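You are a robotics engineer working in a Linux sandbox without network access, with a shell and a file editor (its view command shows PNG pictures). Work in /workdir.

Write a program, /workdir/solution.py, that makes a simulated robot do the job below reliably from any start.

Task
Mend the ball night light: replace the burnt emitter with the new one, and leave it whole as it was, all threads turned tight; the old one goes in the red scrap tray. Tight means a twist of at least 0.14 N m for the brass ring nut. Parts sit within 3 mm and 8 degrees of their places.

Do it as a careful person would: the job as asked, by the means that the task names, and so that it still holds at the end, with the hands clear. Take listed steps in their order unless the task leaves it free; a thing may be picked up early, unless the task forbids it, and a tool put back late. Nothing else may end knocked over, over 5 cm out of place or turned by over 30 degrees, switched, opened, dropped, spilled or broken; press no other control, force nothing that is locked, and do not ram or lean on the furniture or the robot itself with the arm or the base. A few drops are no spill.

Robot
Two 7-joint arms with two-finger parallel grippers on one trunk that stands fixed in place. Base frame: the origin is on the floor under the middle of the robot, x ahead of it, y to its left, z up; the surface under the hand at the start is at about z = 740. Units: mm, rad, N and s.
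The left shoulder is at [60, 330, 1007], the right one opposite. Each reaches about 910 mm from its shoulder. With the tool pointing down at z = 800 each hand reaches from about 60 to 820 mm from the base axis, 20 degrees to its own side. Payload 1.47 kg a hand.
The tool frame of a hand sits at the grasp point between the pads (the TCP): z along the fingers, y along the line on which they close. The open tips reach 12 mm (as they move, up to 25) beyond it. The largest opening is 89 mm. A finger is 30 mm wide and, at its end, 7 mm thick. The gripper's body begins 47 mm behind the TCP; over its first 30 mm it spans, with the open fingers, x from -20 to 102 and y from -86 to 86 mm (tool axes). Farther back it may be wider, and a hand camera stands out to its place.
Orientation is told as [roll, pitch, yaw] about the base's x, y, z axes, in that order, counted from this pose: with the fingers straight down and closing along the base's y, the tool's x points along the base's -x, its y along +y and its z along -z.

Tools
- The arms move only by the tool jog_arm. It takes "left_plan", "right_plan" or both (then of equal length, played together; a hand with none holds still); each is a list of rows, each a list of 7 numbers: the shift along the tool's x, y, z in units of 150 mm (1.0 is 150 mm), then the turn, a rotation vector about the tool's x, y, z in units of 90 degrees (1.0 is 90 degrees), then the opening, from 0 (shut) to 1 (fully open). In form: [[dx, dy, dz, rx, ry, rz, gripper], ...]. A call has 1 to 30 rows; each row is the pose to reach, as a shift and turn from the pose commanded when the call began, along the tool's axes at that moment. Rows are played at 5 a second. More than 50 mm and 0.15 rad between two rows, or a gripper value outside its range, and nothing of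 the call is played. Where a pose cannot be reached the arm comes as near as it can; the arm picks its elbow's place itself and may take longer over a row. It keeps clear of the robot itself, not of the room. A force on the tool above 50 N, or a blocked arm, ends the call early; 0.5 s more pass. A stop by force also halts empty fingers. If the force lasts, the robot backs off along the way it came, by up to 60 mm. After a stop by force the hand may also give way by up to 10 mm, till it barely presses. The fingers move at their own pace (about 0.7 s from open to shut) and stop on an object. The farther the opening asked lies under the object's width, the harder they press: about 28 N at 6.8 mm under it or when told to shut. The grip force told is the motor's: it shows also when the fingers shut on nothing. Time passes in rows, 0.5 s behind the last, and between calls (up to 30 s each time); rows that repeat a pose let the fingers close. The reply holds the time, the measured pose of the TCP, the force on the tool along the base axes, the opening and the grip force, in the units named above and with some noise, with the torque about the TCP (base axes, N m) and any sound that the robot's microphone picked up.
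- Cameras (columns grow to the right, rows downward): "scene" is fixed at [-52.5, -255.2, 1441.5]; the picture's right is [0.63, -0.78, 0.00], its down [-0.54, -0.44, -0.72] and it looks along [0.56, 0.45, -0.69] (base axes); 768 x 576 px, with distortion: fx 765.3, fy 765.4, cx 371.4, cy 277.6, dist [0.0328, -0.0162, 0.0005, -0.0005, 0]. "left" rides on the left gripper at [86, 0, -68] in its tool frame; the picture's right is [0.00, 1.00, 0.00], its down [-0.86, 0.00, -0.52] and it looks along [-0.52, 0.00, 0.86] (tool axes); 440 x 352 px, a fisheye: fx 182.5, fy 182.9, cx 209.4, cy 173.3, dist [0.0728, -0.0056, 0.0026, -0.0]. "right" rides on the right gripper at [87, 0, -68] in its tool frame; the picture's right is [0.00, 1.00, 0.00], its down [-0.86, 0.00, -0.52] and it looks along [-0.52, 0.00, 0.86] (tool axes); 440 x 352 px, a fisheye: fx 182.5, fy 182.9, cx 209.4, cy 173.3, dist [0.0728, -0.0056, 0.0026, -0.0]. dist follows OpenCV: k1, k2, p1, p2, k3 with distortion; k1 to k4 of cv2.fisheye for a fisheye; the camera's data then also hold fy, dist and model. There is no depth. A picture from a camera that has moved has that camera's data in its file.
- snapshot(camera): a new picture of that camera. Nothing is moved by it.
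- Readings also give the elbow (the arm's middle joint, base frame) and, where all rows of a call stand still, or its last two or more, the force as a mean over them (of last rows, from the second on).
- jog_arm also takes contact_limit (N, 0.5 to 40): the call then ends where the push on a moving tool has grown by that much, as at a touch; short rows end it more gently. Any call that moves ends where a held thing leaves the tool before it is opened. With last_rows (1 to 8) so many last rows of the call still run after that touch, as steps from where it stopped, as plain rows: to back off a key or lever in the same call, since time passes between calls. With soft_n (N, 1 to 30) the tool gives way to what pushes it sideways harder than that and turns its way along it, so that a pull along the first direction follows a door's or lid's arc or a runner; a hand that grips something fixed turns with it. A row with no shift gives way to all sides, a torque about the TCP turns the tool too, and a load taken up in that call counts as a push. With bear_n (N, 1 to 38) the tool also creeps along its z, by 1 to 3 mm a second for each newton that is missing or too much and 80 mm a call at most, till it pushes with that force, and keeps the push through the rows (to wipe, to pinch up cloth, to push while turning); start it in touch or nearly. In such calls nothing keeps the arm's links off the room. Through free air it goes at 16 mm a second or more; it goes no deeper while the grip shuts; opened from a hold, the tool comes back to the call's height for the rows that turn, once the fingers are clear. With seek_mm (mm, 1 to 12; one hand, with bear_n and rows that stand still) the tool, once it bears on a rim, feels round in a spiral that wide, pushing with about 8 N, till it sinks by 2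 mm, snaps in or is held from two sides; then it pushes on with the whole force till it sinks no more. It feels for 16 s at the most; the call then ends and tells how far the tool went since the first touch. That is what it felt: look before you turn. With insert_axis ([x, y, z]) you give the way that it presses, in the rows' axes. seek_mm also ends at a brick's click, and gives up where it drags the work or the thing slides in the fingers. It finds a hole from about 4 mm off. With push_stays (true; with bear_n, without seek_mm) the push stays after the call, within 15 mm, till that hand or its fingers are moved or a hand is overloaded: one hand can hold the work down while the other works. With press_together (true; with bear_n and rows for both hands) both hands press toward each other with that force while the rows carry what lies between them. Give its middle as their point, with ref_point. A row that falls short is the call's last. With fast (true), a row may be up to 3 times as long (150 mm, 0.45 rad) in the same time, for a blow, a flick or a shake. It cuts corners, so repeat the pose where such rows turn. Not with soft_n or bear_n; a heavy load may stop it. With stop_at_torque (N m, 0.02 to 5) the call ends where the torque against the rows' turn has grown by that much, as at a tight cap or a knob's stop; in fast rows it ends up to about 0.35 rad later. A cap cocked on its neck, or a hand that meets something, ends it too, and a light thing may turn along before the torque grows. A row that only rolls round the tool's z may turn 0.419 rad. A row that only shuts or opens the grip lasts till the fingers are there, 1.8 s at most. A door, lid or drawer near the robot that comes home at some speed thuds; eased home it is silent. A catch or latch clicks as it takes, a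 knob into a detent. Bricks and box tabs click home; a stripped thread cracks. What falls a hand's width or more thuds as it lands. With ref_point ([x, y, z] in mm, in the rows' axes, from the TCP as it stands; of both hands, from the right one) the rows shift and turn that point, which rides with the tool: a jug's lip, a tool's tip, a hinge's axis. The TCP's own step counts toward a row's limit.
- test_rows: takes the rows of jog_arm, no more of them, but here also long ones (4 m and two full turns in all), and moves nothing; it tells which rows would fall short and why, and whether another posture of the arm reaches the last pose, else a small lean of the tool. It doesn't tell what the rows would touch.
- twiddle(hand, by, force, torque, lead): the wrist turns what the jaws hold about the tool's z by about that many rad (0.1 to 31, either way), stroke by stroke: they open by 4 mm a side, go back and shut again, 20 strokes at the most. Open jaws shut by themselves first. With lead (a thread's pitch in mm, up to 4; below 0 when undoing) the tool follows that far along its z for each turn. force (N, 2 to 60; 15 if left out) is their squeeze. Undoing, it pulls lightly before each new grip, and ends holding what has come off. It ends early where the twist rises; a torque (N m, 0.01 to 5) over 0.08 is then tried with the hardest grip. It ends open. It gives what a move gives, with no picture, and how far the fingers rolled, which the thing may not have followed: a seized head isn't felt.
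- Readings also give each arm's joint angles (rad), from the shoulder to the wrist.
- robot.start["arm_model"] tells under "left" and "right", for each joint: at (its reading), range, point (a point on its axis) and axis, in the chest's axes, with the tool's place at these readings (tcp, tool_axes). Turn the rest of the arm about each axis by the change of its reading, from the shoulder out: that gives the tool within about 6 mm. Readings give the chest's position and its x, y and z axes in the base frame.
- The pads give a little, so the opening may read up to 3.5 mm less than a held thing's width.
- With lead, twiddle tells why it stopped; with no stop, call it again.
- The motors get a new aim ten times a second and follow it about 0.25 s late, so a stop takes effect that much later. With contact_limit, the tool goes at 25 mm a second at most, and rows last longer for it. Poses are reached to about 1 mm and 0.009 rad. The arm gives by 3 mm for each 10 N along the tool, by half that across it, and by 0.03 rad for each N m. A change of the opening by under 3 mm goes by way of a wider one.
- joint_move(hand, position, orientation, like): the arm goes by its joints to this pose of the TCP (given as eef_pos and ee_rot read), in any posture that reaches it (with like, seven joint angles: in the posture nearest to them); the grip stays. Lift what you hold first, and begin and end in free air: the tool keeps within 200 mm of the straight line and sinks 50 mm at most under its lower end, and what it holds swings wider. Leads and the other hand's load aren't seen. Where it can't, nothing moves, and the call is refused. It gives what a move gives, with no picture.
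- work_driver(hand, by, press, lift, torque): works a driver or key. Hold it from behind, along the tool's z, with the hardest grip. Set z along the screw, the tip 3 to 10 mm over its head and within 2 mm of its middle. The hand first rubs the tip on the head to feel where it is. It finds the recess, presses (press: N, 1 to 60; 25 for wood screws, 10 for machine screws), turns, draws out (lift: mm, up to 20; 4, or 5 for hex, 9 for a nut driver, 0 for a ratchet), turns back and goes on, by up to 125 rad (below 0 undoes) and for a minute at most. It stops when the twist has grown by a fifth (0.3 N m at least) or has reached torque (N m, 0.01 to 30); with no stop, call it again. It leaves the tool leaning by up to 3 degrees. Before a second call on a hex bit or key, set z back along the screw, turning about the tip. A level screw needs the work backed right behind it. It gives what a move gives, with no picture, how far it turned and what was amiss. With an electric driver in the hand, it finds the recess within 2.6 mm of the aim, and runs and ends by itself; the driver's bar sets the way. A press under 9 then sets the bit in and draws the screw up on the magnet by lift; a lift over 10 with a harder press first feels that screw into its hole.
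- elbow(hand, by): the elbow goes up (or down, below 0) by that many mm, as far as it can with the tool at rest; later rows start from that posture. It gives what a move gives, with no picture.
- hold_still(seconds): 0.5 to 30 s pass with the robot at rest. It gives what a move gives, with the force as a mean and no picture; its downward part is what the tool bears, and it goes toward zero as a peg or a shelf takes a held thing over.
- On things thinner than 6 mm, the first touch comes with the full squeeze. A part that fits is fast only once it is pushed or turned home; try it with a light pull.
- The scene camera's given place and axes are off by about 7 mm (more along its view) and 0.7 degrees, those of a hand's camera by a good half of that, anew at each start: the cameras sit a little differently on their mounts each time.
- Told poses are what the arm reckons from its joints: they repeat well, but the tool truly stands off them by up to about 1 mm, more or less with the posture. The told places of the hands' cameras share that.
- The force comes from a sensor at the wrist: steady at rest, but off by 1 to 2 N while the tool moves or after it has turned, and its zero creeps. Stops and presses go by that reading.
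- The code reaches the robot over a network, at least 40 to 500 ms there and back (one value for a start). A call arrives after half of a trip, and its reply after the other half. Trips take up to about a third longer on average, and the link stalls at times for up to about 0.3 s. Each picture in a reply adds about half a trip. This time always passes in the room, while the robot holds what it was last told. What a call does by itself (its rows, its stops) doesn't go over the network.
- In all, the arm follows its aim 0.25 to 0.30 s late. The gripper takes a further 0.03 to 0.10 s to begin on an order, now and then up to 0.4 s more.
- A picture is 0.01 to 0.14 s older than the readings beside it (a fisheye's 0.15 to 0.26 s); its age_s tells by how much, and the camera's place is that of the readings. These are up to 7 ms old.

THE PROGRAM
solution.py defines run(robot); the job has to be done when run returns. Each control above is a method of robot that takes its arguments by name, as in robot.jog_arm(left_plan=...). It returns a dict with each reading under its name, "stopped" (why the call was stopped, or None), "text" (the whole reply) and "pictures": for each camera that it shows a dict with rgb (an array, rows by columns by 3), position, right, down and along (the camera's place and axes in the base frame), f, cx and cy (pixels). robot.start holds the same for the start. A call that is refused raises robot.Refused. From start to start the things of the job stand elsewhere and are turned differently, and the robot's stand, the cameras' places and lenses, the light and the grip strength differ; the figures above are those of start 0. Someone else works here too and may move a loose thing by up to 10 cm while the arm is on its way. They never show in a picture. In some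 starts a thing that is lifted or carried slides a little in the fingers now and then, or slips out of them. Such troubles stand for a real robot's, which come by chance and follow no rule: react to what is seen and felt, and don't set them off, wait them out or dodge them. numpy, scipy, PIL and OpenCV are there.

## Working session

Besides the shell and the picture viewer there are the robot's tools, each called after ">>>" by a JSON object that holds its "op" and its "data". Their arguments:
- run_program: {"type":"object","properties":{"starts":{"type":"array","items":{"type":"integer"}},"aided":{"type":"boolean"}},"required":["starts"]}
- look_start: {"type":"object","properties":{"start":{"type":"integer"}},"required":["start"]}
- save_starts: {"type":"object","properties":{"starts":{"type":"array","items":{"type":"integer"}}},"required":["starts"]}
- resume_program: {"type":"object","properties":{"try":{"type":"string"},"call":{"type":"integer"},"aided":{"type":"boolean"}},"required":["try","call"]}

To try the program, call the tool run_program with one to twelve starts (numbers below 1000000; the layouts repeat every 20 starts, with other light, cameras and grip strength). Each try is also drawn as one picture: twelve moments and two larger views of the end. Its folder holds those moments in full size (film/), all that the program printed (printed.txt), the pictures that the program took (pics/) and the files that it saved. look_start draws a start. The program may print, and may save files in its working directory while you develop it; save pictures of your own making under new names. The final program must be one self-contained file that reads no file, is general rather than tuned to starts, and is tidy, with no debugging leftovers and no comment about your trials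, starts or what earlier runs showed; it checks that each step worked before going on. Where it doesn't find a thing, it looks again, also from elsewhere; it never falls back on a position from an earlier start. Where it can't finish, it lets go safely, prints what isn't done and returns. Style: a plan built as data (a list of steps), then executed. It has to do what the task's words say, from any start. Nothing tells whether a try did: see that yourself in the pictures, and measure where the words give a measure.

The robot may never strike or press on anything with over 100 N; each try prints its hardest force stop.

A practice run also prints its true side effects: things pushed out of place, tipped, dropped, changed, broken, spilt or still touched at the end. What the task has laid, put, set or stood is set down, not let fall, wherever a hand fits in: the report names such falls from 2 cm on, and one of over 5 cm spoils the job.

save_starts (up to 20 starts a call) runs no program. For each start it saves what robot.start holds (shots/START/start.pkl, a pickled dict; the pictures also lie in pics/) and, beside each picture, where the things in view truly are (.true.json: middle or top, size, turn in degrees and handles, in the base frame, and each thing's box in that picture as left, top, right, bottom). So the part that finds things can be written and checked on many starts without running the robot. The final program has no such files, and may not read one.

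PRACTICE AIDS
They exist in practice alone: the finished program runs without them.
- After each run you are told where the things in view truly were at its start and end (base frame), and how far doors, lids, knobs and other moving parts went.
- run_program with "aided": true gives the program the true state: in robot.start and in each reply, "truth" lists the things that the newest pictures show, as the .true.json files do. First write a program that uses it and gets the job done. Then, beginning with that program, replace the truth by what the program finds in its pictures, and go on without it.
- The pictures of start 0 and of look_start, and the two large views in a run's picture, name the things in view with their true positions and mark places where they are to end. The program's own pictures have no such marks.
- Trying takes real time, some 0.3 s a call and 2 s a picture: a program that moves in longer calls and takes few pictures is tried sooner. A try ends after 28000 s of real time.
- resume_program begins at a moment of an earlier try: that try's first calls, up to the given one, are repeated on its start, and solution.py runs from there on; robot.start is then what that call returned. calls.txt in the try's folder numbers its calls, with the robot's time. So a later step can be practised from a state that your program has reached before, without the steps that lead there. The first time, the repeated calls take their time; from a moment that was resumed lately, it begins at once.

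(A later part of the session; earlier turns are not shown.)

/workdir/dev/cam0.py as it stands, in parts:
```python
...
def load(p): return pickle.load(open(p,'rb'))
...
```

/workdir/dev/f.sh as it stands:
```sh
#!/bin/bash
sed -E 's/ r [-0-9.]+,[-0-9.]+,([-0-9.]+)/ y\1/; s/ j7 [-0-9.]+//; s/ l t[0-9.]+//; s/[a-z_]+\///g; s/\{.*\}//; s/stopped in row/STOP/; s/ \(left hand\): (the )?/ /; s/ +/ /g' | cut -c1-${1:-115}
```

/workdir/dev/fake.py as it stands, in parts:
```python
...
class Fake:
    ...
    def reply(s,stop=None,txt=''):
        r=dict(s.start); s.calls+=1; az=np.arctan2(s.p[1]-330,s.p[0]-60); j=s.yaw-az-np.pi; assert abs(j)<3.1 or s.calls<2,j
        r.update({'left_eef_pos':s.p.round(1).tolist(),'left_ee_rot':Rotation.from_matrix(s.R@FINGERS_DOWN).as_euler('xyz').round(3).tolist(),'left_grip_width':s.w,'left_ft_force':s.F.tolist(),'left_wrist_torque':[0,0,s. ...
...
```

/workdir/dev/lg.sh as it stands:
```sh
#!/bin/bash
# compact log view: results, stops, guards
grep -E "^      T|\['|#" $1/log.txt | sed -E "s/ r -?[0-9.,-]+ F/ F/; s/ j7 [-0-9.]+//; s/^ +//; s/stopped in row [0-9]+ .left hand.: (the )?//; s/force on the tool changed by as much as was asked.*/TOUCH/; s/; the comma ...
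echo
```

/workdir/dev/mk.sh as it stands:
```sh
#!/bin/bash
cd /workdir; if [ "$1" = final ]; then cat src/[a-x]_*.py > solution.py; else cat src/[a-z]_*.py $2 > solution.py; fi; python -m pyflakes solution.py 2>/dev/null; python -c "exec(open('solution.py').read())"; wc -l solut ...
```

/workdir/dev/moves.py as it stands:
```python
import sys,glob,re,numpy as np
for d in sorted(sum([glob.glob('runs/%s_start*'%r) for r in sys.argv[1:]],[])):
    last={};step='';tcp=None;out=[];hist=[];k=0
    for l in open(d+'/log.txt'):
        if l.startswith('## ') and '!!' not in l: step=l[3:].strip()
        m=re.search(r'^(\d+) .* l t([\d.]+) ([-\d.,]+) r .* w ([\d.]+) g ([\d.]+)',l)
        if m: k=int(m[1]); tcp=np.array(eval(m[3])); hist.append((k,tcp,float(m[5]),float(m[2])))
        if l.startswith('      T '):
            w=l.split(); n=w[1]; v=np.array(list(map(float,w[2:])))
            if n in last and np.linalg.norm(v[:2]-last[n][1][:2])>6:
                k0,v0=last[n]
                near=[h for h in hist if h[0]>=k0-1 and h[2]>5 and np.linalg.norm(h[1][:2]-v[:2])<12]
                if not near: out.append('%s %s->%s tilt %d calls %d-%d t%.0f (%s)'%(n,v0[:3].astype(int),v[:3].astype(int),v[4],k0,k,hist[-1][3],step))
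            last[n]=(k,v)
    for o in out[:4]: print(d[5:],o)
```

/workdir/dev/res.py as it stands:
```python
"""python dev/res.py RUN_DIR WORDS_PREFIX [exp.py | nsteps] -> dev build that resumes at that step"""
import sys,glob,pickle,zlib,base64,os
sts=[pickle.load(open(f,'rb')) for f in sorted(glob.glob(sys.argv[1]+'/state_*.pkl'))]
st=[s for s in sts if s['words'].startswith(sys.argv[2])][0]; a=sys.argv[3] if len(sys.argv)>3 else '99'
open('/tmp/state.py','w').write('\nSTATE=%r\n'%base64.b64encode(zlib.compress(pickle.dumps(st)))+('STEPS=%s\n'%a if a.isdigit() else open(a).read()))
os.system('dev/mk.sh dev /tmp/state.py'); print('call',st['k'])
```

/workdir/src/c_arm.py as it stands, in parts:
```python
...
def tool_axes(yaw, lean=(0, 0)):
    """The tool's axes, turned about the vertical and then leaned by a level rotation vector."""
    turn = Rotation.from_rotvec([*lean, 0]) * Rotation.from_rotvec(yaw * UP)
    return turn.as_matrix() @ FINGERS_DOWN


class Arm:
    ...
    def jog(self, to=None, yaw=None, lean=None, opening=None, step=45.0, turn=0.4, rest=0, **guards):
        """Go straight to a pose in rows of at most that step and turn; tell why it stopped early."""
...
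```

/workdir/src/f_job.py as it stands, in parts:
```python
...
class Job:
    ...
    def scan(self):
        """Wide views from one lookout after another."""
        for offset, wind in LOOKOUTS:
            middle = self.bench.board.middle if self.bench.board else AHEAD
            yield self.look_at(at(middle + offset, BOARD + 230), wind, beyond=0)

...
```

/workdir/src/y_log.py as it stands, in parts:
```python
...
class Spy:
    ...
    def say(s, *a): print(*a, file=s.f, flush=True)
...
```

```bash
cd /workdir && for d in runs/024_start*; do grep -m1 "joint_move" $d/log.txt | cut -c1-90 | sed "s/^/${d: -2} /"; done; cat dev/kin.py | head -30; python - <<'E'
import pickle,numpy as np
for n in range(20):
    s=pickle.load(open(f'shots/{n}/start.pkl','rb')); print(n,s['right_eef_pos'],s['right_elbow'],s['right_joint angles'],s['left_elbow'])
E
```

```text
32 1 make_room/raise_forearm joint_move r t1.9 466,-203.7,1448.2 r 0.444,-0.687,-0.235 F 1.8,
35 1 make_room/raise_forearm joint_move r t1.9 528.8,-117.5,1402.6 r 0.485,-0.658,-0.229 F 0.
37 1 make_room/raise_forearm joint_move r t1.8 497.6,-94.3,1433.2 r 0.478,-0.67,-0.18 F 0.5,0
38 1 make_room/raise_forearm joint_move r t2.5 522.7,-258.5,1405.2 r 0.583,-0.506,-0.429 F 0.
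40 1 make_room/raise_forearm joint_move r t1.8 493.6,-98.6,1437.7 r 0.471,-0.67,-0.181 F 1.9,
48 1 make_room/raise_forearm joint_move r t2.5 458.4,-205.1,1449.8 r 0.415,-0.703,-0.213 F -1
50 1 make_room/raise_forearm joint_move r t1.9 420.7,-41.5,1442.5 r 0.569,-0.59,-0.178 F 0.1,
52 1 make_room/raise_forearm joint_move r t1.8 489.8,-195,1424.1 r 0.435,-0.684,-0.234 F 0.2,
53 1 make_room/raise_forearm joint_move r t2.7 498.7,-74.8,1431.1 r 0.477,-0.67,-0.167 F -1.7
54 1 make_room/raise_forearm joint_move r t2.5 597.9,-290.9,1372.2 r 0.412,-0.674,-0.358 F 0,
56 1 make_room/raise_forearm joint_move r t1.9 492.1,-92.6,1437.9 r 0.477,-0.668,-0.176 F -2,
59 1 make_room/raise_forearm joint_move r t2.5 426.2,-26,1434.3 r 0.578,-0.586,-0.18 F 0,-0.8
from ev import *
from scipy.optimize import minimize
s=pickle.load(open('/workdir/shots/12/start.pkl','rb')); M={k:np.array(v) for k,v in s['arm_model']['left'].items()}
def fk(q):
    R=np.eye(3); t=np.zeros(3)
    for a,p,d in zip(M['axis'],M['point'],q-M['at']):
        r=Rotation.from_rotvec(unit(a)*d).as_matrix(); t=t+R@(p-r@p); R=R@r
    return R@M['tcp']+t+[0,0,1007], R@FINGERS_DOWN
if __name__=='__main__':
    print(M['range'].T, M['point'])
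    for z in (775,810,850,890,980):
        o=[]
        for th in (0,.1,.2,.3,.5,.6):
            ax=np.array([np.sin(th),0,-np.cos(th)])
            r=minimize(lambda q:-fk(q)[0][0]/100,np.array([0,.6,0,2.4,0,1.2,0]),bounds=M['range'],constraints=[{'type':'eq','fun':lambda q:np.r_[(fk(q)[0][1:]-[330,z])/100,(fk(q)[1][:,2]-ax)[:2]]}],method='SLSQP')
            o.append(round(-100*r.fun-60))
        print(z,o,r.x)
0 [449.2, -111.4, 1035.2] [78.9, -323.1, 1304.2] [0.616, -0.112, -0.098, 1.967, -0.012, 1.285, -2.623] [117.0, 468.9, 1264.1]
1 [364.4, -142.9, 1080.5] [35.0, -412.1, 1291.7] [1.044, -0.45, -0.384, 2.114, -0.166, 1.45, -2.428] [57.0, 485.1, 1261.1]
2 [389.7, -39.2, 1048.2] [68.1, -320.0, 1303.9] [0.651, -0.136, 0.066, 1.955, 0.009, 1.321, -2.428] [25.1, 279.9, 1298.1]
3 [452.6, -97.0, 1011.6] [87.8, -313.9, 1303.2] [0.532, -0.068, 0.003, 1.99, 0.0, 1.222, -2.608] [-18.9, 480.1, 1252.0]
4 [376.4, -107.5, 1071.8] [39.0, -369.0, 1300.9] [0.845, -0.319, -0.195, 2.059, -0.063, 1.396, -2.471] [166.0, 507.9, 1220.0]
5 [454.4, -88.2, 1046.5] [89.9, -310.0, 1303.2] [0.456, -0.058, 0.091, 1.878, 0.005, 1.321, -2.597] [31.9, 437.0, 1283.2]
6 [423.8, -184.7, 1018.6] [41.2, -370.1, 1300.9] [0.742, -0.307, -0.319, 2.189, -0.101, 1.246, -2.676] [59.0, 383.0, 1300.1]
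7 [379.1, -96.9, 1096.6] [49.8, -365.0, 1302.1] [0.923, -0.286, -0.246, 1.955, -0.068, 1.468, -2.447] [22.2, 471.0, 1266.9]
8 [436.4, -154.5, 1067.9] [65.1, -366.1, 1301.8] [0.986, -0.25, -0.48, 1.981, -0.117, 1.384, -2.602] [34.8, 440.1, 1282.9]
9 [376.4, -108.3, 1093.2] [41.0, -370.0, 1301.1] [0.873, -0.318, -0.215, 1.993, -0.068, 1.457, -2.466] [28.9, 465.2, 1269.9]
10 [441.2, -139.2, 1038.8] [93.9, -386.8, 1297.0] [1.456, -0.297, -0.874, 2.021, -0.232, 1.321, -2.48] [18.2, 492.0, 1253.0]
11 [445.6, -121.4, 1000.2] [78.0, -330.0, 1304.1] [0.735, -0.129, -0.229, 2.082, -0.028, 1.183, -2.625] [5.8, 385.9, 1294.0]
12 [439.9, -143.4, 1027.0] [70.0, -354.9, 1303.0] [0.953, -0.208, -0.454, 2.066, -0.094, 1.265, -2.604] [60.9, 378.8, 1301.0]
13 [385.3, -70.5, 1083.9] [53.0, -337.2, 1304.0] [0.693, -0.211, -0.017, 1.93, -0.003, 1.422, -2.464] [35.0, 467.0, 1270.1]
14 [457.8, -226.0, 992.3] [121.1, -489.0, 1251.1] [1.653, -0.665, -1.134, 2.155, -0.613, 1.351, -2.375] [14.9, 435.0, 1281.9]
15 [444.9, -125.6, 1041.1] [75.0, -337.0, 1303.9] [0.819, -0.154, -0.307, 1.986, -0.047, 1.304, -2.615] [19.1, 497.8, 1250.2]
16 [383.8, -75.3, 1078.9] [51.9, -342.9, 1303.8] [0.745, -0.227, -0.07, 1.958, -0.012, 1.41, -2.461] [29.1, 427.9, 1285.9]
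17 [443.4, -132.5, 1024.2] [75.9, -346.2, 1304.1] [0.949, -0.175, -0.438, 2.047, -0.079, 1.255, -2.601] [62.9, 489.1, 1258.0]
18 [379.6, -93.7, 1086.7] [45.0, -357.1, 1302.9] [0.803, -0.276, -0.14, 1.981, -0.04, 1.435, -2.47] [74.1, 505.0, 1247.0]
19 [496.0, -94.6, 1031.8] [122.0, -300.7, 1296.9] [0.244, 0.058, 0.258, 1.789, -0.016, 1.297, -2.634] [61.7, 480.0, 1263.7]
```

View /workdir/runs/024_start54/film.png

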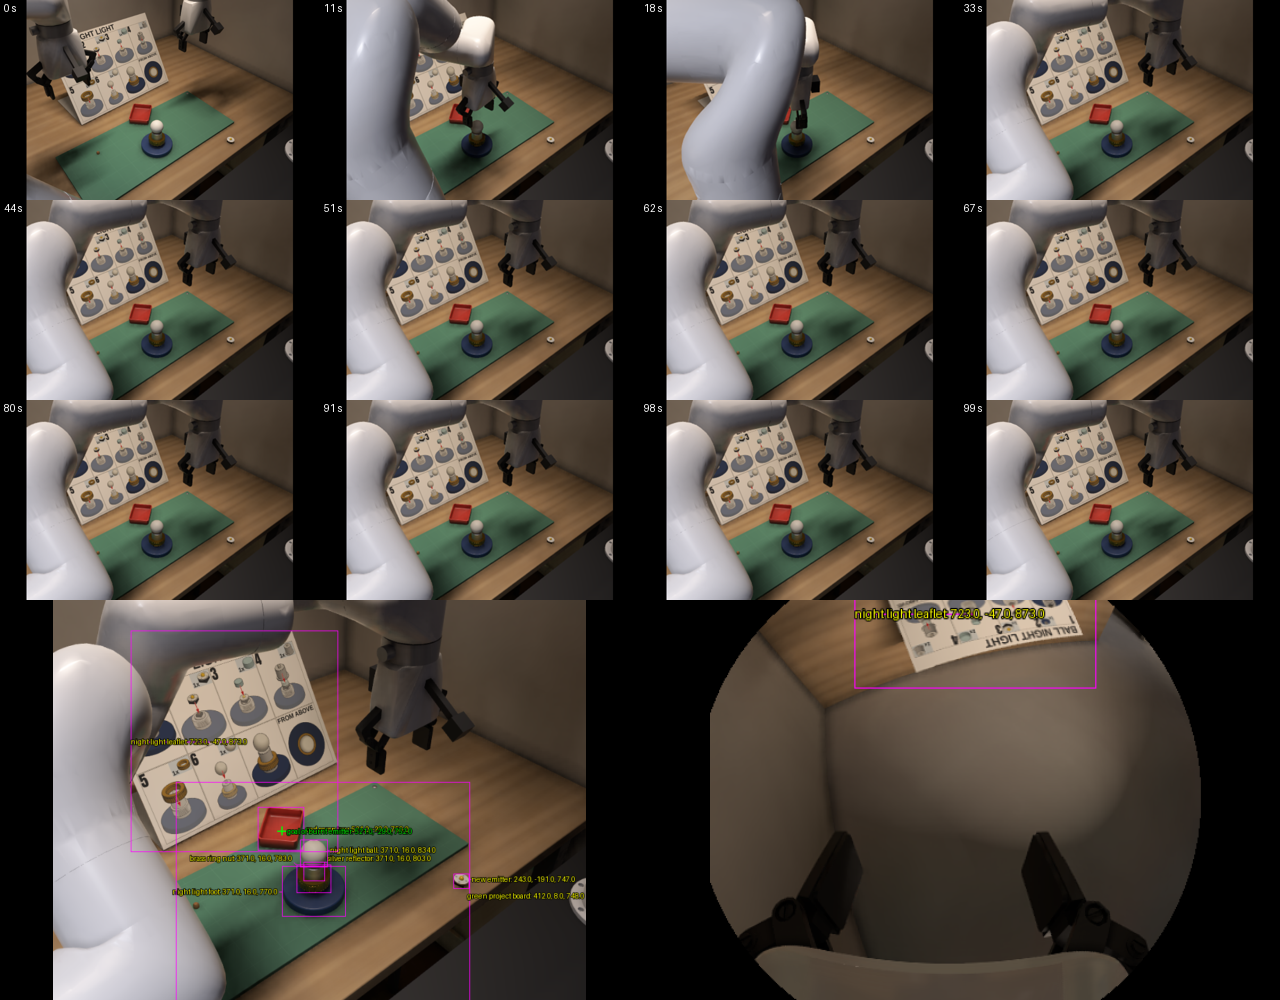

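```bash
cd /workdir && cat > /tmp/exp.py <<'E'
def experiment(job,S):
    arm,b=job.arm,job.bench
    next(job.scan()); S.say(arm.reply['left_joint angles'],arm.reply['left_elbow'],arm.reply['right_elbow'])
    def test(*ps):
        ax=tool_axes(arm.yaw,arm.lean)
        r=S.r.test_rows(left_plan=[[*((np.array(p)-arm.aim)@ax/150),0,0,0,1] for p in ps]); S.say(ps,r['text'][:700])
    test([295,-185,886]); test([352,-122,886],[295,-185,886],[245,-190,886],[245,-190,770]); test([295,-185,978]); test([352,-300,978]); test([352,-122,886],[352,-300,886])
    arm.jog(np.array([295,-185,886.]),step=30,rest=1); S.say(arm.reply['text'])
E
python dev/res.py runs/024_start54 "lay the" /tmp/exp.py
```

```text
1270 solution.py
call 13
```

>>> {"op": "resume_program", "data": {"try": "024_start54", "call": 13}}

```text
start 54: the program ran to its end; ended at 28 s after 10 calls; force stops 0; side effects: none; picture: runs/025_start54/film.png
truly, at the start (base frame, mm): night light foot middle [371.0, 16.0, 770.0], turned -112.0 degrees; silver reflector middle [371.0, 16.0, 803.0], turned -112.0 degrees; new emitter middle [243.0, -191.0, 747.0], turned 16.0 degrees; brass ring nut middle [371.0, 16.0, 783.0], turned -112.0 degrees; night light ball middle [371.0, 16.0, 834.0], turned -112.0 degrees; red scrap tray top [521.0, -29.0, 752.0], turned -46.0 degrees; red scrap tray middle [521.0, -29.0, 759.0], turned -46.0 degrees; green project board middle [412.0, 8.0, 748.0], turned -90.0 degrees; night light leaflet middle [723.0, -47.0, 873.0], turned -87.0 degrees
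truly, at the end (base frame, mm): night light foot middle [371.0, 16.0, 770.0], turned -112.0 degrees; silver reflector middle [371.0, 16.0, 803.0], turned -112.0 degrees; new emitter middle [243.0, -191.0, 747.0], turned 16.0 degrees; brass ring nut middle [371.0, 16.0, 783.0], turned -112.0 degrees; night light ball middle [371.0, 16.0, 834.0], turned -112.0 degrees; red scrap tray top [521.0, -29.0, 752.0], turned -46.0 degrees; green project board middle [412.0, 8.0, 748.0], turned -90.0 degrees; red scrap tray middle [521.0, -29.0, 759.0], turned -46.0 degrees; night light leaflet middle [723.0, -47.0, 873.0], turned -87.0 degrees
```

```bash
cd /workdir && cut -c1-800 runs/025_start54/log.txt
```

```text
14 experiment/scan/look_at/travel  l t26.1 352.5,-122.2,978.3 r 0,0.005,0.002 F 0.3,0.4,-0.1 Tz 0.0 w 88.8 g 0.1 j7 -1.7  
15 snap  experiment/scan/look_at
[3.056, -0.731, -1.679, 1.682, -0.731, 1.415, -1.66] [263.9, 295.1, 1221.1] [93.0, -393.2, 1296.0]
([295, -185, 886],) left hand would fall short: row 1 (row 1: joint 1 at its end (1 is at the shoulder); short by 117.0 mm and 0.0 rad; another posture of the arm reaches the last pose)
([352, -122, 886], [295, -185, 886], [245, -190, 886], [245, -190, 770]) left hand would fall short: row 2, 3, 4 (row 2: joint 1 at its end (1 is at the shoulder); short by 79.0 mm and 0.0 rad; another posture of the arm reaches the last pose)
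([295, -185, 978],) left hand would fall short: row 1 (row 1: joint 1 at its end (1 is at the shoulder); short by 81.0 mm and 0.0 rad; another posture of the arm reaches the last pose)
([352, -300, 978],) left hand would fall short: row 1 (row 1: joint 1 at its end (1 is at the shoulder); short by 175.0 mm and 0.0 rad; no clear posture reaches the last pose from here; it does with the tool turned by [-0.262, 0.0, 0.0] rad about the base axes)
([352, -122, 886], [352, -300, 886]) left hand would fall short: row 2 (row 2: joint 1 at its end (1 is at the shoulder); short by 174.0 mm and 0.0 rad; another posture of the arm reaches the last pose)
16 experiment  l t27.4 347.9,-126.1,972.6 r -0.004,-0.002,0.002 F -0.2,0.3,-0.6 Tz 0.01 w 88.8 g 0.2 j7 -1.6  
clock: 27.4
left_eef_pos: [347.9, -126.1, 972.6]
left_ee_rot: [-0.004, -0.002, 0.002]
left_ft_force: [-0.2, 0.3, -0.6]
left_wrist_torque: [-0.06, -0.02, 0.01]
left_grip_width: 88.8
left_grasp_force: 0.2
left_joint angles: [3.058, -0.878, -1.571, 1.682, -0.881, 1.494, -1.566]
left_elbow: [289.0, 296.0, 1193.9]
left hand out of reach, approached as far as the arm can: row 1 (row 1: joint 1 at its end (1 is at the shoulder); short by 17.0 mm and 0.0 rad)
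right_eef_pos: [597.7, -290.9, 1371.5]
right_ee_rot: [0.412, -0.674, -0.358]
right_ft_force: [0.0, -0.7, -0.2]
right_wrist_torque: [0.06, 0.0, 0.08]
right_grip_width: 88.8
right_grasp_force: 0.1
right_joint angles: [1.36, -0.279, -1.042, 1.312, -0.244, 1.189, -2.697]
right_elbow: [93.0, -393.2, 1296.0]
left joints allow a turn about the tool's z of: [1.396, -4.538]
chest position: [0.0, 0.0, 1007.2]
chest axes: [[1.0, 0.0, 0.0], [0.0, 1.0, 0.0], [0.0, 0.0, 1.0]]
17 snap  
18 snap  
```

```bash
cd /workdir && python - <<'E'
import pickle,numpy as np
for n in range(20):
    s=pickle.load(open(f'shots/{n}/start.pkl','rb')); print(n,s['left_eef_pos'],s['left_joint angles'],s['left_elbow'])
print(s['arm_model']['left'])
E
```

```text
0 [529.2, 358.8, 1015.9] [-1.532, 0.532, 1.745, 1.899, -0.536, 1.375, -2.786] [117.0, 468.9, 1264.1]
1 [441.9, 299.7, 1011.5] [1.272, -0.634, -0.953, 2.204, -0.515, 1.367, -2.602] [57.0, 485.1, 1261.1]
2 [426.6, 425.0, 1034.3] [-0.667, -0.363, 0.353, 2.187, 0.127, 1.3, 2.772] [25.1, 279.9, 1298.1]
3 [353.1, 299.5, 1101.0] [0.93, -0.754, -0.517, 2.183, -0.344, 1.639, -2.627] [-18.9, 480.1, 1252.0]
4 [558.9, 349.8, 1021.1] [1.855, -0.78, -1.424, 1.747, -0.771, 1.546, -2.627] [166.0, 507.9, 1220.0]
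5 [400.1, 232.6, 1101.8] [1.054, -0.518, -0.569, 2.047, -0.271, 1.541, -2.587] [31.9, 437.0, 1283.2]
6 [428.7, 175.6, 1004.4] [1.018, -0.307, -0.553, 2.197, -0.171, 1.213, -2.597] [59.0, 383.0, 1300.1]
7 [387.9, 252.6, 1051.0] [1.094, -0.644, -0.639, 2.241, -0.368, 1.452, -2.538] [22.2, 471.0, 1266.9]
8 [355.2, 166.2, 1098.1] [1.138, -0.541, -0.456, 2.105, -0.229, 1.532, -2.393] [34.8, 440.1, 1282.9]
9 [429.1, 317.6, 1016.8] [1.063, -0.59, -0.827, 2.239, -0.433, 1.351, -2.712] [28.9, 465.2, 1269.9]
10 [375.6, 271.0, 1075.9] [1.127, -0.731, -0.637, 2.201, -0.408, 1.564, -2.515] [18.2, 492.0, 1253.0]
11 [401.1, 231.3, 1096.1] [0.627, -0.431, -0.265, 2.072, -0.11, 1.487, -2.747] [5.8, 385.9, 1294.0]
12 [430.8, 167.5, 1075.7] [1.03, -0.295, -0.525, 1.986, -0.148, 1.415, -2.595] [60.9, 378.8, 1301.0]
13 [449.5, 369.9, 1006.0] [1.073, -0.567, -0.967, 2.196, -0.475, 1.325, -2.826] [35.0, 467.0, 1270.1]
14 [348.8, 178.0, 1101.2] [1.004, -0.553, -0.368, 2.122, -0.19, 1.541, -2.45] [14.9, 435.0, 1281.9]
15 [374.1, 272.2, 1069.7] [1.145, -0.752, -0.653, 2.222, -0.424, 1.559, -2.499] [19.1, 497.8, 1250.2]
16 [356.9, 162.3, 1100.0] [1.065, -0.508, -0.403, 2.091, -0.192, 1.525, -2.424] [29.1, 427.9, 1285.9]
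17 [401.6, 230.2, 1033.6] [1.349, -0.675, -0.806, 2.231, -0.473, 1.433, -2.405] [62.9, 489.1, 1258.0]
18 [398.9, 234.8, 1052.1] [1.428, -0.742, -0.822, 2.182, -0.517, 1.525, -2.353] [74.1, 505.0, 1247.0]
19 [403.9, 225.6, 1033.3] [1.332, -0.641, -0.798, 2.224, -0.449, 1.415, -2.423] [61.7, 480.0, 1263.7]
{'at': [1.33221, -0.64071, -0.79692, 2.22285, -0.44785, 1.41494, -2.42182], 'range': [[-3.05433, 3.05433], [-2.02458, 2.05949], [-3.05433, 3.05433], [-0.05236, 3.15905], [-3.05433, 3.05433], [-1.65806, 3.10669], [-3.05433, 3.05433]], 'point': [[60.0, 330.0, 0.0], [60.0, 330.0, 0.0], [18.6, 500.2, 234.9], [62.1, 480.5, 256.8], [346.9, 275.7, 272.9], [346.9, 275.7, 272.9], [404.1, 225.6, 176.0]], 'axis': [[0.0, 0.0, -1.0], [0.9717, 0.2363, 0.0], [0.1412, -0.5808, -0.8017], [0.5436, 0.7223, -0.4275], [-0.7433, 0.6508, 0.1545], [0.6588, 0.7523, 0.0004], [-0.0008, 0.0002, 1.0]], 'slides': [False, False, False, False, False, False, False], 'tcp': [404.2, 225.5, 26.2], 'tool_axes': [[-1.0, -0.0006, -0.0008], [-0.0006, 1.0, -0.0002], [0.0008, -0.0002, -1.0]]}
```

```bash
cd /workdir && sed -n '/## screw the/,/screw_on\/press/p' runs/024_start37/log.txt | grep -E "descend|grip |T (foot|nut)|!!|touch_down|ring" | dev/f.sh | head -20; dev/lg.sh runs/024_start35 | sed -n '/## snap/,$p' | grep -v TOUCH | sed -E 's/# (fit|roomiest_pose|tray_in) [^|]*//; s/\| (refl|burnt|nut|tray|foot|board)[^|]*//g; s/# darkest_spot .* ->/D/; s/# touch_down .* ->/t/' | grep -v '^ *$' | cut -c1-150 | tr '\n' ' '; echo; dev/lg.sh runs/024_start52 | sed -n '/## lay the/,/## have the/p' | cut -c1-170; python dev/moves.py 024
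```

```text
## screw the ring nut tight
 # fit_place ring [356. 70. 748.] -> [357.5 70.1 748. ] 1.00
 # roomiest_pose ring [357.5 70.1 748. ] -> [357.5 70.1 773. ] 0.58 [-0. -0.]
184 descend 357.7,69.7,782.3 y0.578 F 0.4,-0.2,1.1 Tz 0.01 w 71.5 g 0.5 ['STOP 17 force on the tool changed by as m
## !! Could not screw the ring nut tight: STOP 17 force on the tool changed by as much as was asked; the commanded 
 T nut 391 22 756 54 0 748
 # fit_place ring [357.5 70.1 748. ] -> [365. 64.4 748. ] 0.15
 # fit_place ring [392. 22. 748.] -> [391.8 21.1 748. ] 0.75
 # find_spots ring -> [391.8 21.1 748. ]
 # fit_place ring [391.8 21.1 748. ] -> [391.5 22.4 748. ] 1.00
 # fit_place ring [391.5 22.4 748. ] -> [391.8 22.2 748. ] 1.00
 # roomiest_pose ring [391.8 22.2 748. ] -> [391.8 22.2 773. ] 0.45 [-0. -0.]
202 descend 391.9,22.5,772.8 y0.454 F 0.2,-0.3,0.2 Tz 0.0 w 71.5 g 0.1 
203 grip 392,22.6,773 y0.454 F -0.2,-0.7,0.4 Tz 0.0 w 52.1 g 27.9 
 T nut 458 120 857 75 0 849
 # fit_place ring [458.7 120.9 848.9] -> [457.3 119.5 848.9] 0.67
209 descend 459.2,120.8,811.6 y0.817 F -0.1,0.2,-1.2 Tz 0.01 w 52.1 g 27.7 
210 touch_down 459.6,120.9,807.9 y0.817 F 0.1,0.3,-0.6 Tz -0.02 w 52.1 g 27.9 ['STOP 4 force on the tool changed by
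211 touch_down 459.3,120.8,807.4 y0.815 F 0.2,0.3,-0.9 Tz 0.01 w 52.1 g 27.8 ['STOP 3 force on the tool changed by 
 # touch_down [458.7 120.9 799.8] -> 7.60
## snap on the ball | new 365 94 793 102 0 786  # find_spots ball -> [368.5 198.2 748.] | ball 365 93 868 -157 159 840  t 8.00 | ball 420 197 867 -140 159 839 t -0.30 | ball 420 196 767 -140 158 739 D 2.27 0.06 -0.35 0.93 D 7.45 0.12 -0.34 0.93 D 7.17 0.12 -0.34 0.93 D 5.06 0.15 -0.33 0.93 D 1.11 0.71 0.71 -0.02 D 1.08 0.09 1.00 -0.02 t 0.66 | ball 417 198 768 78 112 736 t -0.17 | ball 416 198 768 60 68 736 t 0.19 | ball 413 200 768 47 21 740 t -1.66 ## !! Could not snap on the ball: the ball has not snapped on | ball 410 204 768 53 21 740 | ball 365 95 868 36 22 840 t 8.50 | ball 419 196 867 52 21 840 t 0.00 | ball 419 196 768 52 22 740 D 1.08 -0.86 -0.49 -0.15 D 1.26 -0.64 -0.76 -0.15 D 1.13 0.00 -1.00 -0.02 D 1.07 0.90 0.42 -0.15 D 1.10 0.71 0.71 -0.02 D 1.07 0.09 1.00 -0.02 t -0.78 | ball 404 204 768 81 103 739 # find_spots ball -> [404.3 204. 748.] D 1.12 -0.86 -0.49 -0.15 D 1.17 -0.55 -0.79 -0.27 D 4.09 0.91 -0.24 0.34 D 3.06 0.91 -0.24 0.34 D 1.08 0.77 0.64 -0.02 D 1.11 0.09 1.00 -0.02 t -2.38 | ball 404 206 768 -126 68 736 t 1.05 | ball 407 206 768 -135 38 737 t -1.70 ## !! Could not snap on the ball: the ball has not snapped on | ball 407 210 768 -133 0 748 | ball 365 95 869 -151 1 849 t -0.60 ## take the hand clear ## !! The night light is mended. | ball 365 95 834 -151 0 814  
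## lay the new emitter ready
# fit new [580. -76. 748.] -> [580.2 -75.6 748.] 0.83
# fit new [778. 86. 748.] -> [766.8 75.6 748.] 0.28
# fit new [464. -58. 748.] -> [457.1 -59.3 748.] 0.78
# fit new [766. 116. 748.] -> [764. 113.7 748.] 0.35
# fit new [742. 86. 748.] -> [744.8 90.5 748.] 0.32
# find_spots new -> [580.2 -75.6 748.] [457.1 -59.3 748.]
# fit new [580.2 -75.6 740.] -> [581.4 -74.4 740.] 0.97
# shows_dome [581.4 -74.4 740.] -> True
# roomiest_pose new [581.4 -74.4 740.] -> [581.4 -74.4 768.5] 1.54 [-0. -0.]
19 lay_ready/grip_loose/descend l t41.9 581.6,-74.6,771.3 F -1,0.6,1.2 Tz 0.02 w 43.5 g 0.0 ['TOUCH
## !! Could not lay the new emitter ready: TOUCH
# fit foot [707.5 33.1 748.] -> [707.8 33.3 748.] 1.00
# tray_in -> [700. -170.] 90 [45. 35.]
# fit new [581.4 -74.4 740.] -> [581.2 -74.6 740.] 0.92
# shows_dome [581.2 -74.6 740.] -> True
# fit new [581.2 -74.6 740.] -> [581.4 -74.7 740.] 0.93
# shows_dome [581.4 -74.7 740.] -> True
# roomiest_pose new [581.4 -74.7 740.] -> [573.4 -74.2 768.5] -0.06 [-0. -0.]
# roomiest_pose new [660. 138. 748.] -> [660. 138. 776.5] 0.99 [-0. -0.] | new 665 144 890 174 35 877
39 lay_ready/put_aside/set_down/lower/touch_down l t82 655.2,131.9,776.1 F 0.5,0.1,1.2 Tz -0.01 w 24.3 g 25.0 ['TOUCH
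# touch_down [655.7 131.5 776.6] -> -0.53
## take off the ball | new 662 143 755 173 0 748
# fit foot [707.8 33.3 748.] -> [707.5 33.4 748.] 1.00
46 take_off/lift/comes_free l t93.7 707.4,33.6,856.2 F 0.1,-0.2,0.1 Tz 0.0 w 39.7 g 21.8 ['heard: pop']
# roomiest_pose ball [730. 170. 748.] -> [730. 170. 781.] 1.07 [-0. -0.] | ball 729 168 870 -123 3 849
52 take_off/put_aside/set_down/lower/touch_down l t106.1 728.5,170.9,779 F 0.1,0.1,0.7 Tz 0.01 w 39.0 g 21.7 ['TOUCH
# touch_down [728.6 171.2 780.9] -> -1.93
## have the lamp within reach | ball 728 169 768 -123 0 748
024_start32 burnt [691  41 793]->[ 769 -137  831] tilt 36 calls 122-128 t250 (put the burnt emitter in the scrap tray)
024_start32 burnt [ 769 -137  831]->[ 701 -173  759] tilt 0 calls 128-135 t263 (put the burnt emitter in the scrap tray)
024_start35 ball [420 194 768]->[369 198 767] tilt 158 calls 31-102 t214 (put the burnt emitter in the scrap tray)
024_start37 nut [356  70 756]->[391  22 756] tilt 0 calls 76-187 t353 (screw the ring nut tight)
024_start48 nut [432 120 756]->[446 110 756] tilt 0 calls 88-203 t345 (screw the ring nut tight)
024_start50 lens [398 226 754]->[450 241 754] tilt 0 calls 114-164 t334 (put back the lens)
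024_start52 burnt [692  41 793]->[ 767 -135  830] tilt 35 calls 186-192 t370 (put the burnt emitter in the scrap tray)
024_start52 burnt [ 767 -135  830]->[ 700 -171  759] tilt 0 calls 192-199 t383 (put the burnt emitter in the scrap tray)
024_start53 lens [542 192 754]->[530 261 754] tilt 0 calls 114-159 t334 (put back the lens)
```

```bash
cd /workdir && ls && ls src dev && wc -l src/*.py && cat src/a_head.py src/c_arm.py
```

```text
dev
pics
runs
shots
solution.py
src
start0
dev:
cam0.py
data.py
e1.py
e10.py
e11.py
e12.py
e13.py
e14.py
e2.py
e20.py
e3.py
e30.py
e4.py
e5.py
e6.py
e7.py
e8.py
e9.py
ed.py
ev.py
f.sh
fake.py
kin.py
lg.sh
lib0.py
mk.sh
mont.py
moves.py
res.py
st.py
t4.py
t5.py
t6.py
t7.py
t8.py
v1.py

src:
a_head.py
c_arm.py
d_see.py
e_bench.py
f_job.py
y_log.py
z_tail.py
   84 src/a_head.py
  177 src/c_arm.py
  304 src/d_see.py
   74 src/e_bench.py
  528 src/f_job.py
   42 src/y_log.py
   51 src/z_tail.py
 1260 total
"""Mend the ball night light: take it apart, change the emitter, and put it together again.

The left arm does the work and finds everything with its own camera. Lengths are in mm, in the
base frame; the place of a part is the middle of its underside.
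"""
from contextlib import suppress
from dataclasses import dataclass
from itertools import chain, product

import cv2
import numpy as np
from scipy.ndimage import distance_transform_edt, gaussian_filter1d
from scipy.optimize import least_squares
from scipy.spatial.transform import Rotation

TABLE = 740.0
BOARD = TABLE + 8
BOARD_HALF = np.array([280.0, 120.0])
TRAY_FLOOR, TRAY_RIM = BOARD + 4, BOARD + 22
TRAY_HALF = np.array([45.0, 35.0])
UP = np.array([0.0, 0.0, 1.0])
QUARTER = np.pi / 2


class Trouble(Exception):
    """A step has not worked."""


def unit(v):
    return v / np.linalg.norm(v, axis=-1, keepdims=True)


def toward(angle):
    return np.stack([np.cos(angle), np.sin(angle)], -1)


def circle(count):
    return toward(np.arange(count) * 2 * np.pi / count)


def wrap(angle, period=2 * np.pi):
    return (angle + period / 2) % period - period / 2


def at(place, z):
    """The place (or places) at another height."""
    xy = np.asarray(place, float)[..., :2]
    return np.concatenate([xy, np.full_like(xy[..., :1], z)], -1)


def apart(a, b):
    """Distance on the level."""
    return np.linalg.norm(np.asarray(a)[..., :2] - np.asarray(b)[..., :2], axis=-1)


@dataclass(frozen=True)
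class Part:
    name: str
    colour: str
    rings: tuple        # its outline, as (radius, height) pairs
    height: float
    seat: float         # height of its underside over the board when it is on the lamp
    width: float = 0    # where the fingers take it
    hold: float = 0     # height of the TCP over its underside when it is held

    @property
    def radius(self):
        return max(radius for radius, _ in self.rings)

    def points(self, place):
        return np.vstack([at(radius * circle(72), z) for radius, z in self.rings]) + place


BALL_MIDDLE = 19.5
SPHERE = tuple((20 * np.cos(a), BALL_MIDDLE + 20 * np.sin(a)) for a in np.linspace(-1.25, QUARTER, 24))
FOOT = Part("foot", "blue", ((49.7, 3), (49.7, 13), (48.2, 14.5)), 44, 0)
BURNT = Part("burnt emitter", "grey", ((12, 8), (12, 10)), 15, 38, 24, 28.5)
NEW = Part("new emitter", "grey", ((12, 8), (12, 10)), 15, 38, 24, 28.5)
LENS = Part("lens", "grey", ((11, 0), (11, 9)), 12, 48, 22, 27.5)
REFLECTOR = Part("reflector", "grey", ((19.8, 0), (19.8, 2), (15.5, 28.3)), 38, 36, 32, 30)
NUT = Part("ring nut", "yellow", ((25.8, 3), (25.8, 13.5)), 16, 27, 52, 25)
BALL = Part("ball", "grey", SPHERE, 39.5, 65.5, 40, 33)


# ---------------------------------------------------------------------------- moving

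FINGERS_DOWN = np.diag([-1.0, 1.0, -1.0])
WIDE_OPEN = 89.0
TIP = 25.2                              # how far the tips of nearly shut fingers stand beyond the TCP
MOST_LEAN = 0.7                         # rad
GIVE = np.array([0.15, 0.15, 0.35])     # mm for each N on the tool


def tip_reach(opening):
    """How far the fingertips stand beyond the TCP."""
    return np.interp(opening, [24, 40, 60, 75, WIDE_OPEN], [TIP, 24.2, 21.1, 17.2, 12])


def hand_blocks(opening):
    """The hand's shape in tool axes, as blocks: x from, x to, |y| from, |y| to, z of the lower end."""
    half, tip = opening / 2, tip_reach(opening)
    return np.array([(-15, 15, half, half + 9, tip),            # fingertips
                     (-15, 15, half, half + 18, tip - 14),      # backs of the fingers
                     (-20, 20, half, half + 35, tip - 37),      # finger joints
                     (-20, 20, 15, 80, tip - 52),               # linkage
                     (-40, 40, 0, 50, -47),                     # palm
                     (40, 104, 0, 35, -47)])                    # camera


def clearance(points, tcp, axes, opening):
    """The least gap between the hand and the points. Heights are known best, so their gaps count triple."""
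    x, y, z = ((points - tcp) @ axes).T[..., None]
    x0, x1, y0, y1, lower_end = hand_blocks(opening).T
    return np.max([x0 - x, x - x1, y0 - abs(y), abs(y) - y1, 3 * (z - lower_end)], axis=0).min(initial=100)


def tool_axes(yaw, lean=(0, 0)):
    """The tool's axes, turned about the vertical and then leaned by a level rotation vector."""
    turn = Rotation.from_rotvec([*lean, 0]) * Rotation.from_rotvec(yaw * UP)
    return turn.as_matrix() @ FINGERS_DOWN


class Arm:
    """One arm. It keeps track of the pose last commanded, since rows are counted from there."""

    def __init__(self, robot, name):
        self.robot, self.name, self.reply = robot, name, robot.start
        self.side = 1 if name == "left" else -1
        self.model = robot.start["arm_model"][name]
        self.chest = np.array(robot.start["chest position"])
        self.shoulder = self.chest + self.model["point"][0]
        self.opening = self.width
        self.snaps_heard = 0
        self.adopt_reading()

    def read(self, what):
        return np.array(self.reply[f"{self.name}_{what}"], float)

    @property
    def position(self):
        return self.read("eef_pos")

    @property
    def axes(self):
        return Rotation.from_euler("xyz", self.read("ee_rot")).as_matrix() @ FINGERS_DOWN

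    @property
    def width(self):
        return float(self.read("grip_width"))

    @property
    def twist(self):
        return self.read("wrist_torque")[2]

    def call(self, control, **arguments):
        """Run a control and tell why it stopped early, if it did."""
        self.reply = getattr(self.robot, control)(**arguments)
        self.snaps_heard += "snap" in self.reply["text"]
        return self.reply.get("stopped")

    def bearing(self, place):
        return np.arctan2(place[1] - self.shoulder[1], place[0] - self.shoulder[0])

    def yaw_at(self, place, wind):
        """The yaw over a place at which the wrist is wound so far from its lower stop."""
        return self.bearing(place) + self.side * wind

    def lean_at(self, place):
        """How the fingers have to lean outward to reach a place; not at all within about 700 mm."""
        excess = apart(place, self.shoulder) + 0.3 * max(place[2] - 890, 0) - 700
        return np.clip(excess / 220, 0, MOST_LEAN) * toward(self.bearing(place) - QUARTER)

    @property
    def wind(self):
        return self.read("joint angles")[6] + np.pi

    def adopt_reading(self):
        """Take the measured pose for the commanded one, after the robot has steered by itself."""
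        turn = Rotation.from_euler("xyz", self.read("ee_rot"))
        about = self.yaw_at(self.position, self.wind)
        self.aim = self.position
        self.lean = unit(np.cross(UP, turn.apply(UP)) + 1e-12)[:2] * np.arccos(min(turn.apply(UP)[2], 1))
        self.yaw = about + wrap((Rotation.from_rotvec([*-self.lean, 0]) * turn).as_rotvec()[2] - about)

    def jog(self, to=None, yaw=None, lean=None, opening=None, step=45.0, turn=0.4, rest=0, **guards):
        """Go straight to a pose in rows of at most that step and turn; tell why it stopped early."""
        self.opening = self.opening if opening is None else min(opening, WIDE_OPEN)
        start = np.r_[self.aim, self.yaw, self.lean]
        goal = np.r_[self.aim if to is None else to, self.yaw if yaw is None else yaw,
                     self.lean if lean is None else lean]
        way = goal - start
        if np.delete(way, 3).any():
            turn = min(turn, 0.14)
        need = max(np.linalg.norm(way[:3]) / step, (abs(way[3]) + np.linalg.norm(way[4:])) / turn, 1)
        poses = [*np.linspace(start, goal, int(np.ceil(need)) + 1)[1:], *[goal] * rest]
        for first in range(0, len(poses), 30):
            batch, axes = poses[first:first + 30], tool_axes(self.yaw, self.lean)
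            rows = [np.r_[(pose[:3] - self.aim) @ axes / 150,
                          Rotation.from_matrix(axes.T @ tool_axes(pose[3], pose[4:])).as_rotvec() / QUARTER,
                          self.opening / WIDE_OPEN].tolist() for pose in batch]
            stopped = self.call("jog_arm", **{f"{self.name}_plan": rows}, **guards)
            self.aim, self.yaw, self.lean = batch[-1][:3].copy(), batch[-1][3], batch[-1][4:]
            if stopped or "bear_n" in guards:
                self.adopt_reading()
                return stopped
        return None

    def move(self, to=None, yaw=None, lean=None, **how):
        """A move that has to arrive."""
        for _ in range(3):
            stopped = self.jog(to, yaw, lean, **how)
            to, yaw, lean = self.aim, self.yaw, self.lean
            if not stopped and np.linalg.norm(self.position - to) > 2.5:
                stopped = self.jog(rest=4)
            if stopped:
                raise Trouble(stopped)
            self.adopt_reading()
            if np.linalg.norm(self.aim - to) <= 2.5:
                # The joints stick a little, so a reading only nudges what is known of the command.
                pose = 0.75 * np.r_[to, yaw, lean] + 0.25 * np.r_[self.aim, self.yaw, self.lean]
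                self.aim, self.yaw, self.lean = pose[:3], pose[3], pose[4:]
                return
        raise Trouble(f"the {self.name} arm does not reach {np.round(to)}")

    def descend(self, to):
        """Go down to a place where nothing should be in the way."""
        self.move(to, step=5, rest=1, contact_limit=4)

    def touch_down(self, expected):
        """Feel downward for a touch, and tell how far above the expected place it came."""
        width, above = self.width, np.inf
        with suppress(Trouble):     # it may come early
            self.descend(expected + 12 * UP)
        for _ in range(4):
            if self.width < width - 4:
                raise Trouble("the part has slipped out")
            if not self.jog(expected - 7 * UP, step=1.5, contact_limit=2):
                raise Trouble("nothing is felt under the hand")
            before, above = above, self.position[2] - expected[2]
            if above < 2 or above > before - 1:     # an early touch counts only if it comes twice
                break
        return above

    def press(self, force):
        """Bear down for a moment, then ease off."""
        self.jog(rest=9, bear_n=force)
        self.aim = self.position - GIVE * self.read("ft_force")
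        self.jog(self.position)

    def raise_forearm(self, angle):
        """Lift the hand by the elbow joint alone, so that the upper arm stays where it is."""
        joints = np.array(self.model["at"]) - angle * np.eye(7)[3]
        turn = Rotation.from_rotvec(-angle * np.array(self.model["axis"][3]))
        elbow = np.array(self.model["point"][3])
        position = self.chest + elbow + turn.apply(self.model["tcp"] - elbow)
        level = Rotation.from_euler("xyz", self.robot.start[f"{self.name}_ee_rot"])
        self.call("joint_move", hand=self.name, position=position.tolist(),
                  orientation=(turn * level).as_euler("xyz").tolist(), like=joints.tolist())
        self.adopt_reading()
```

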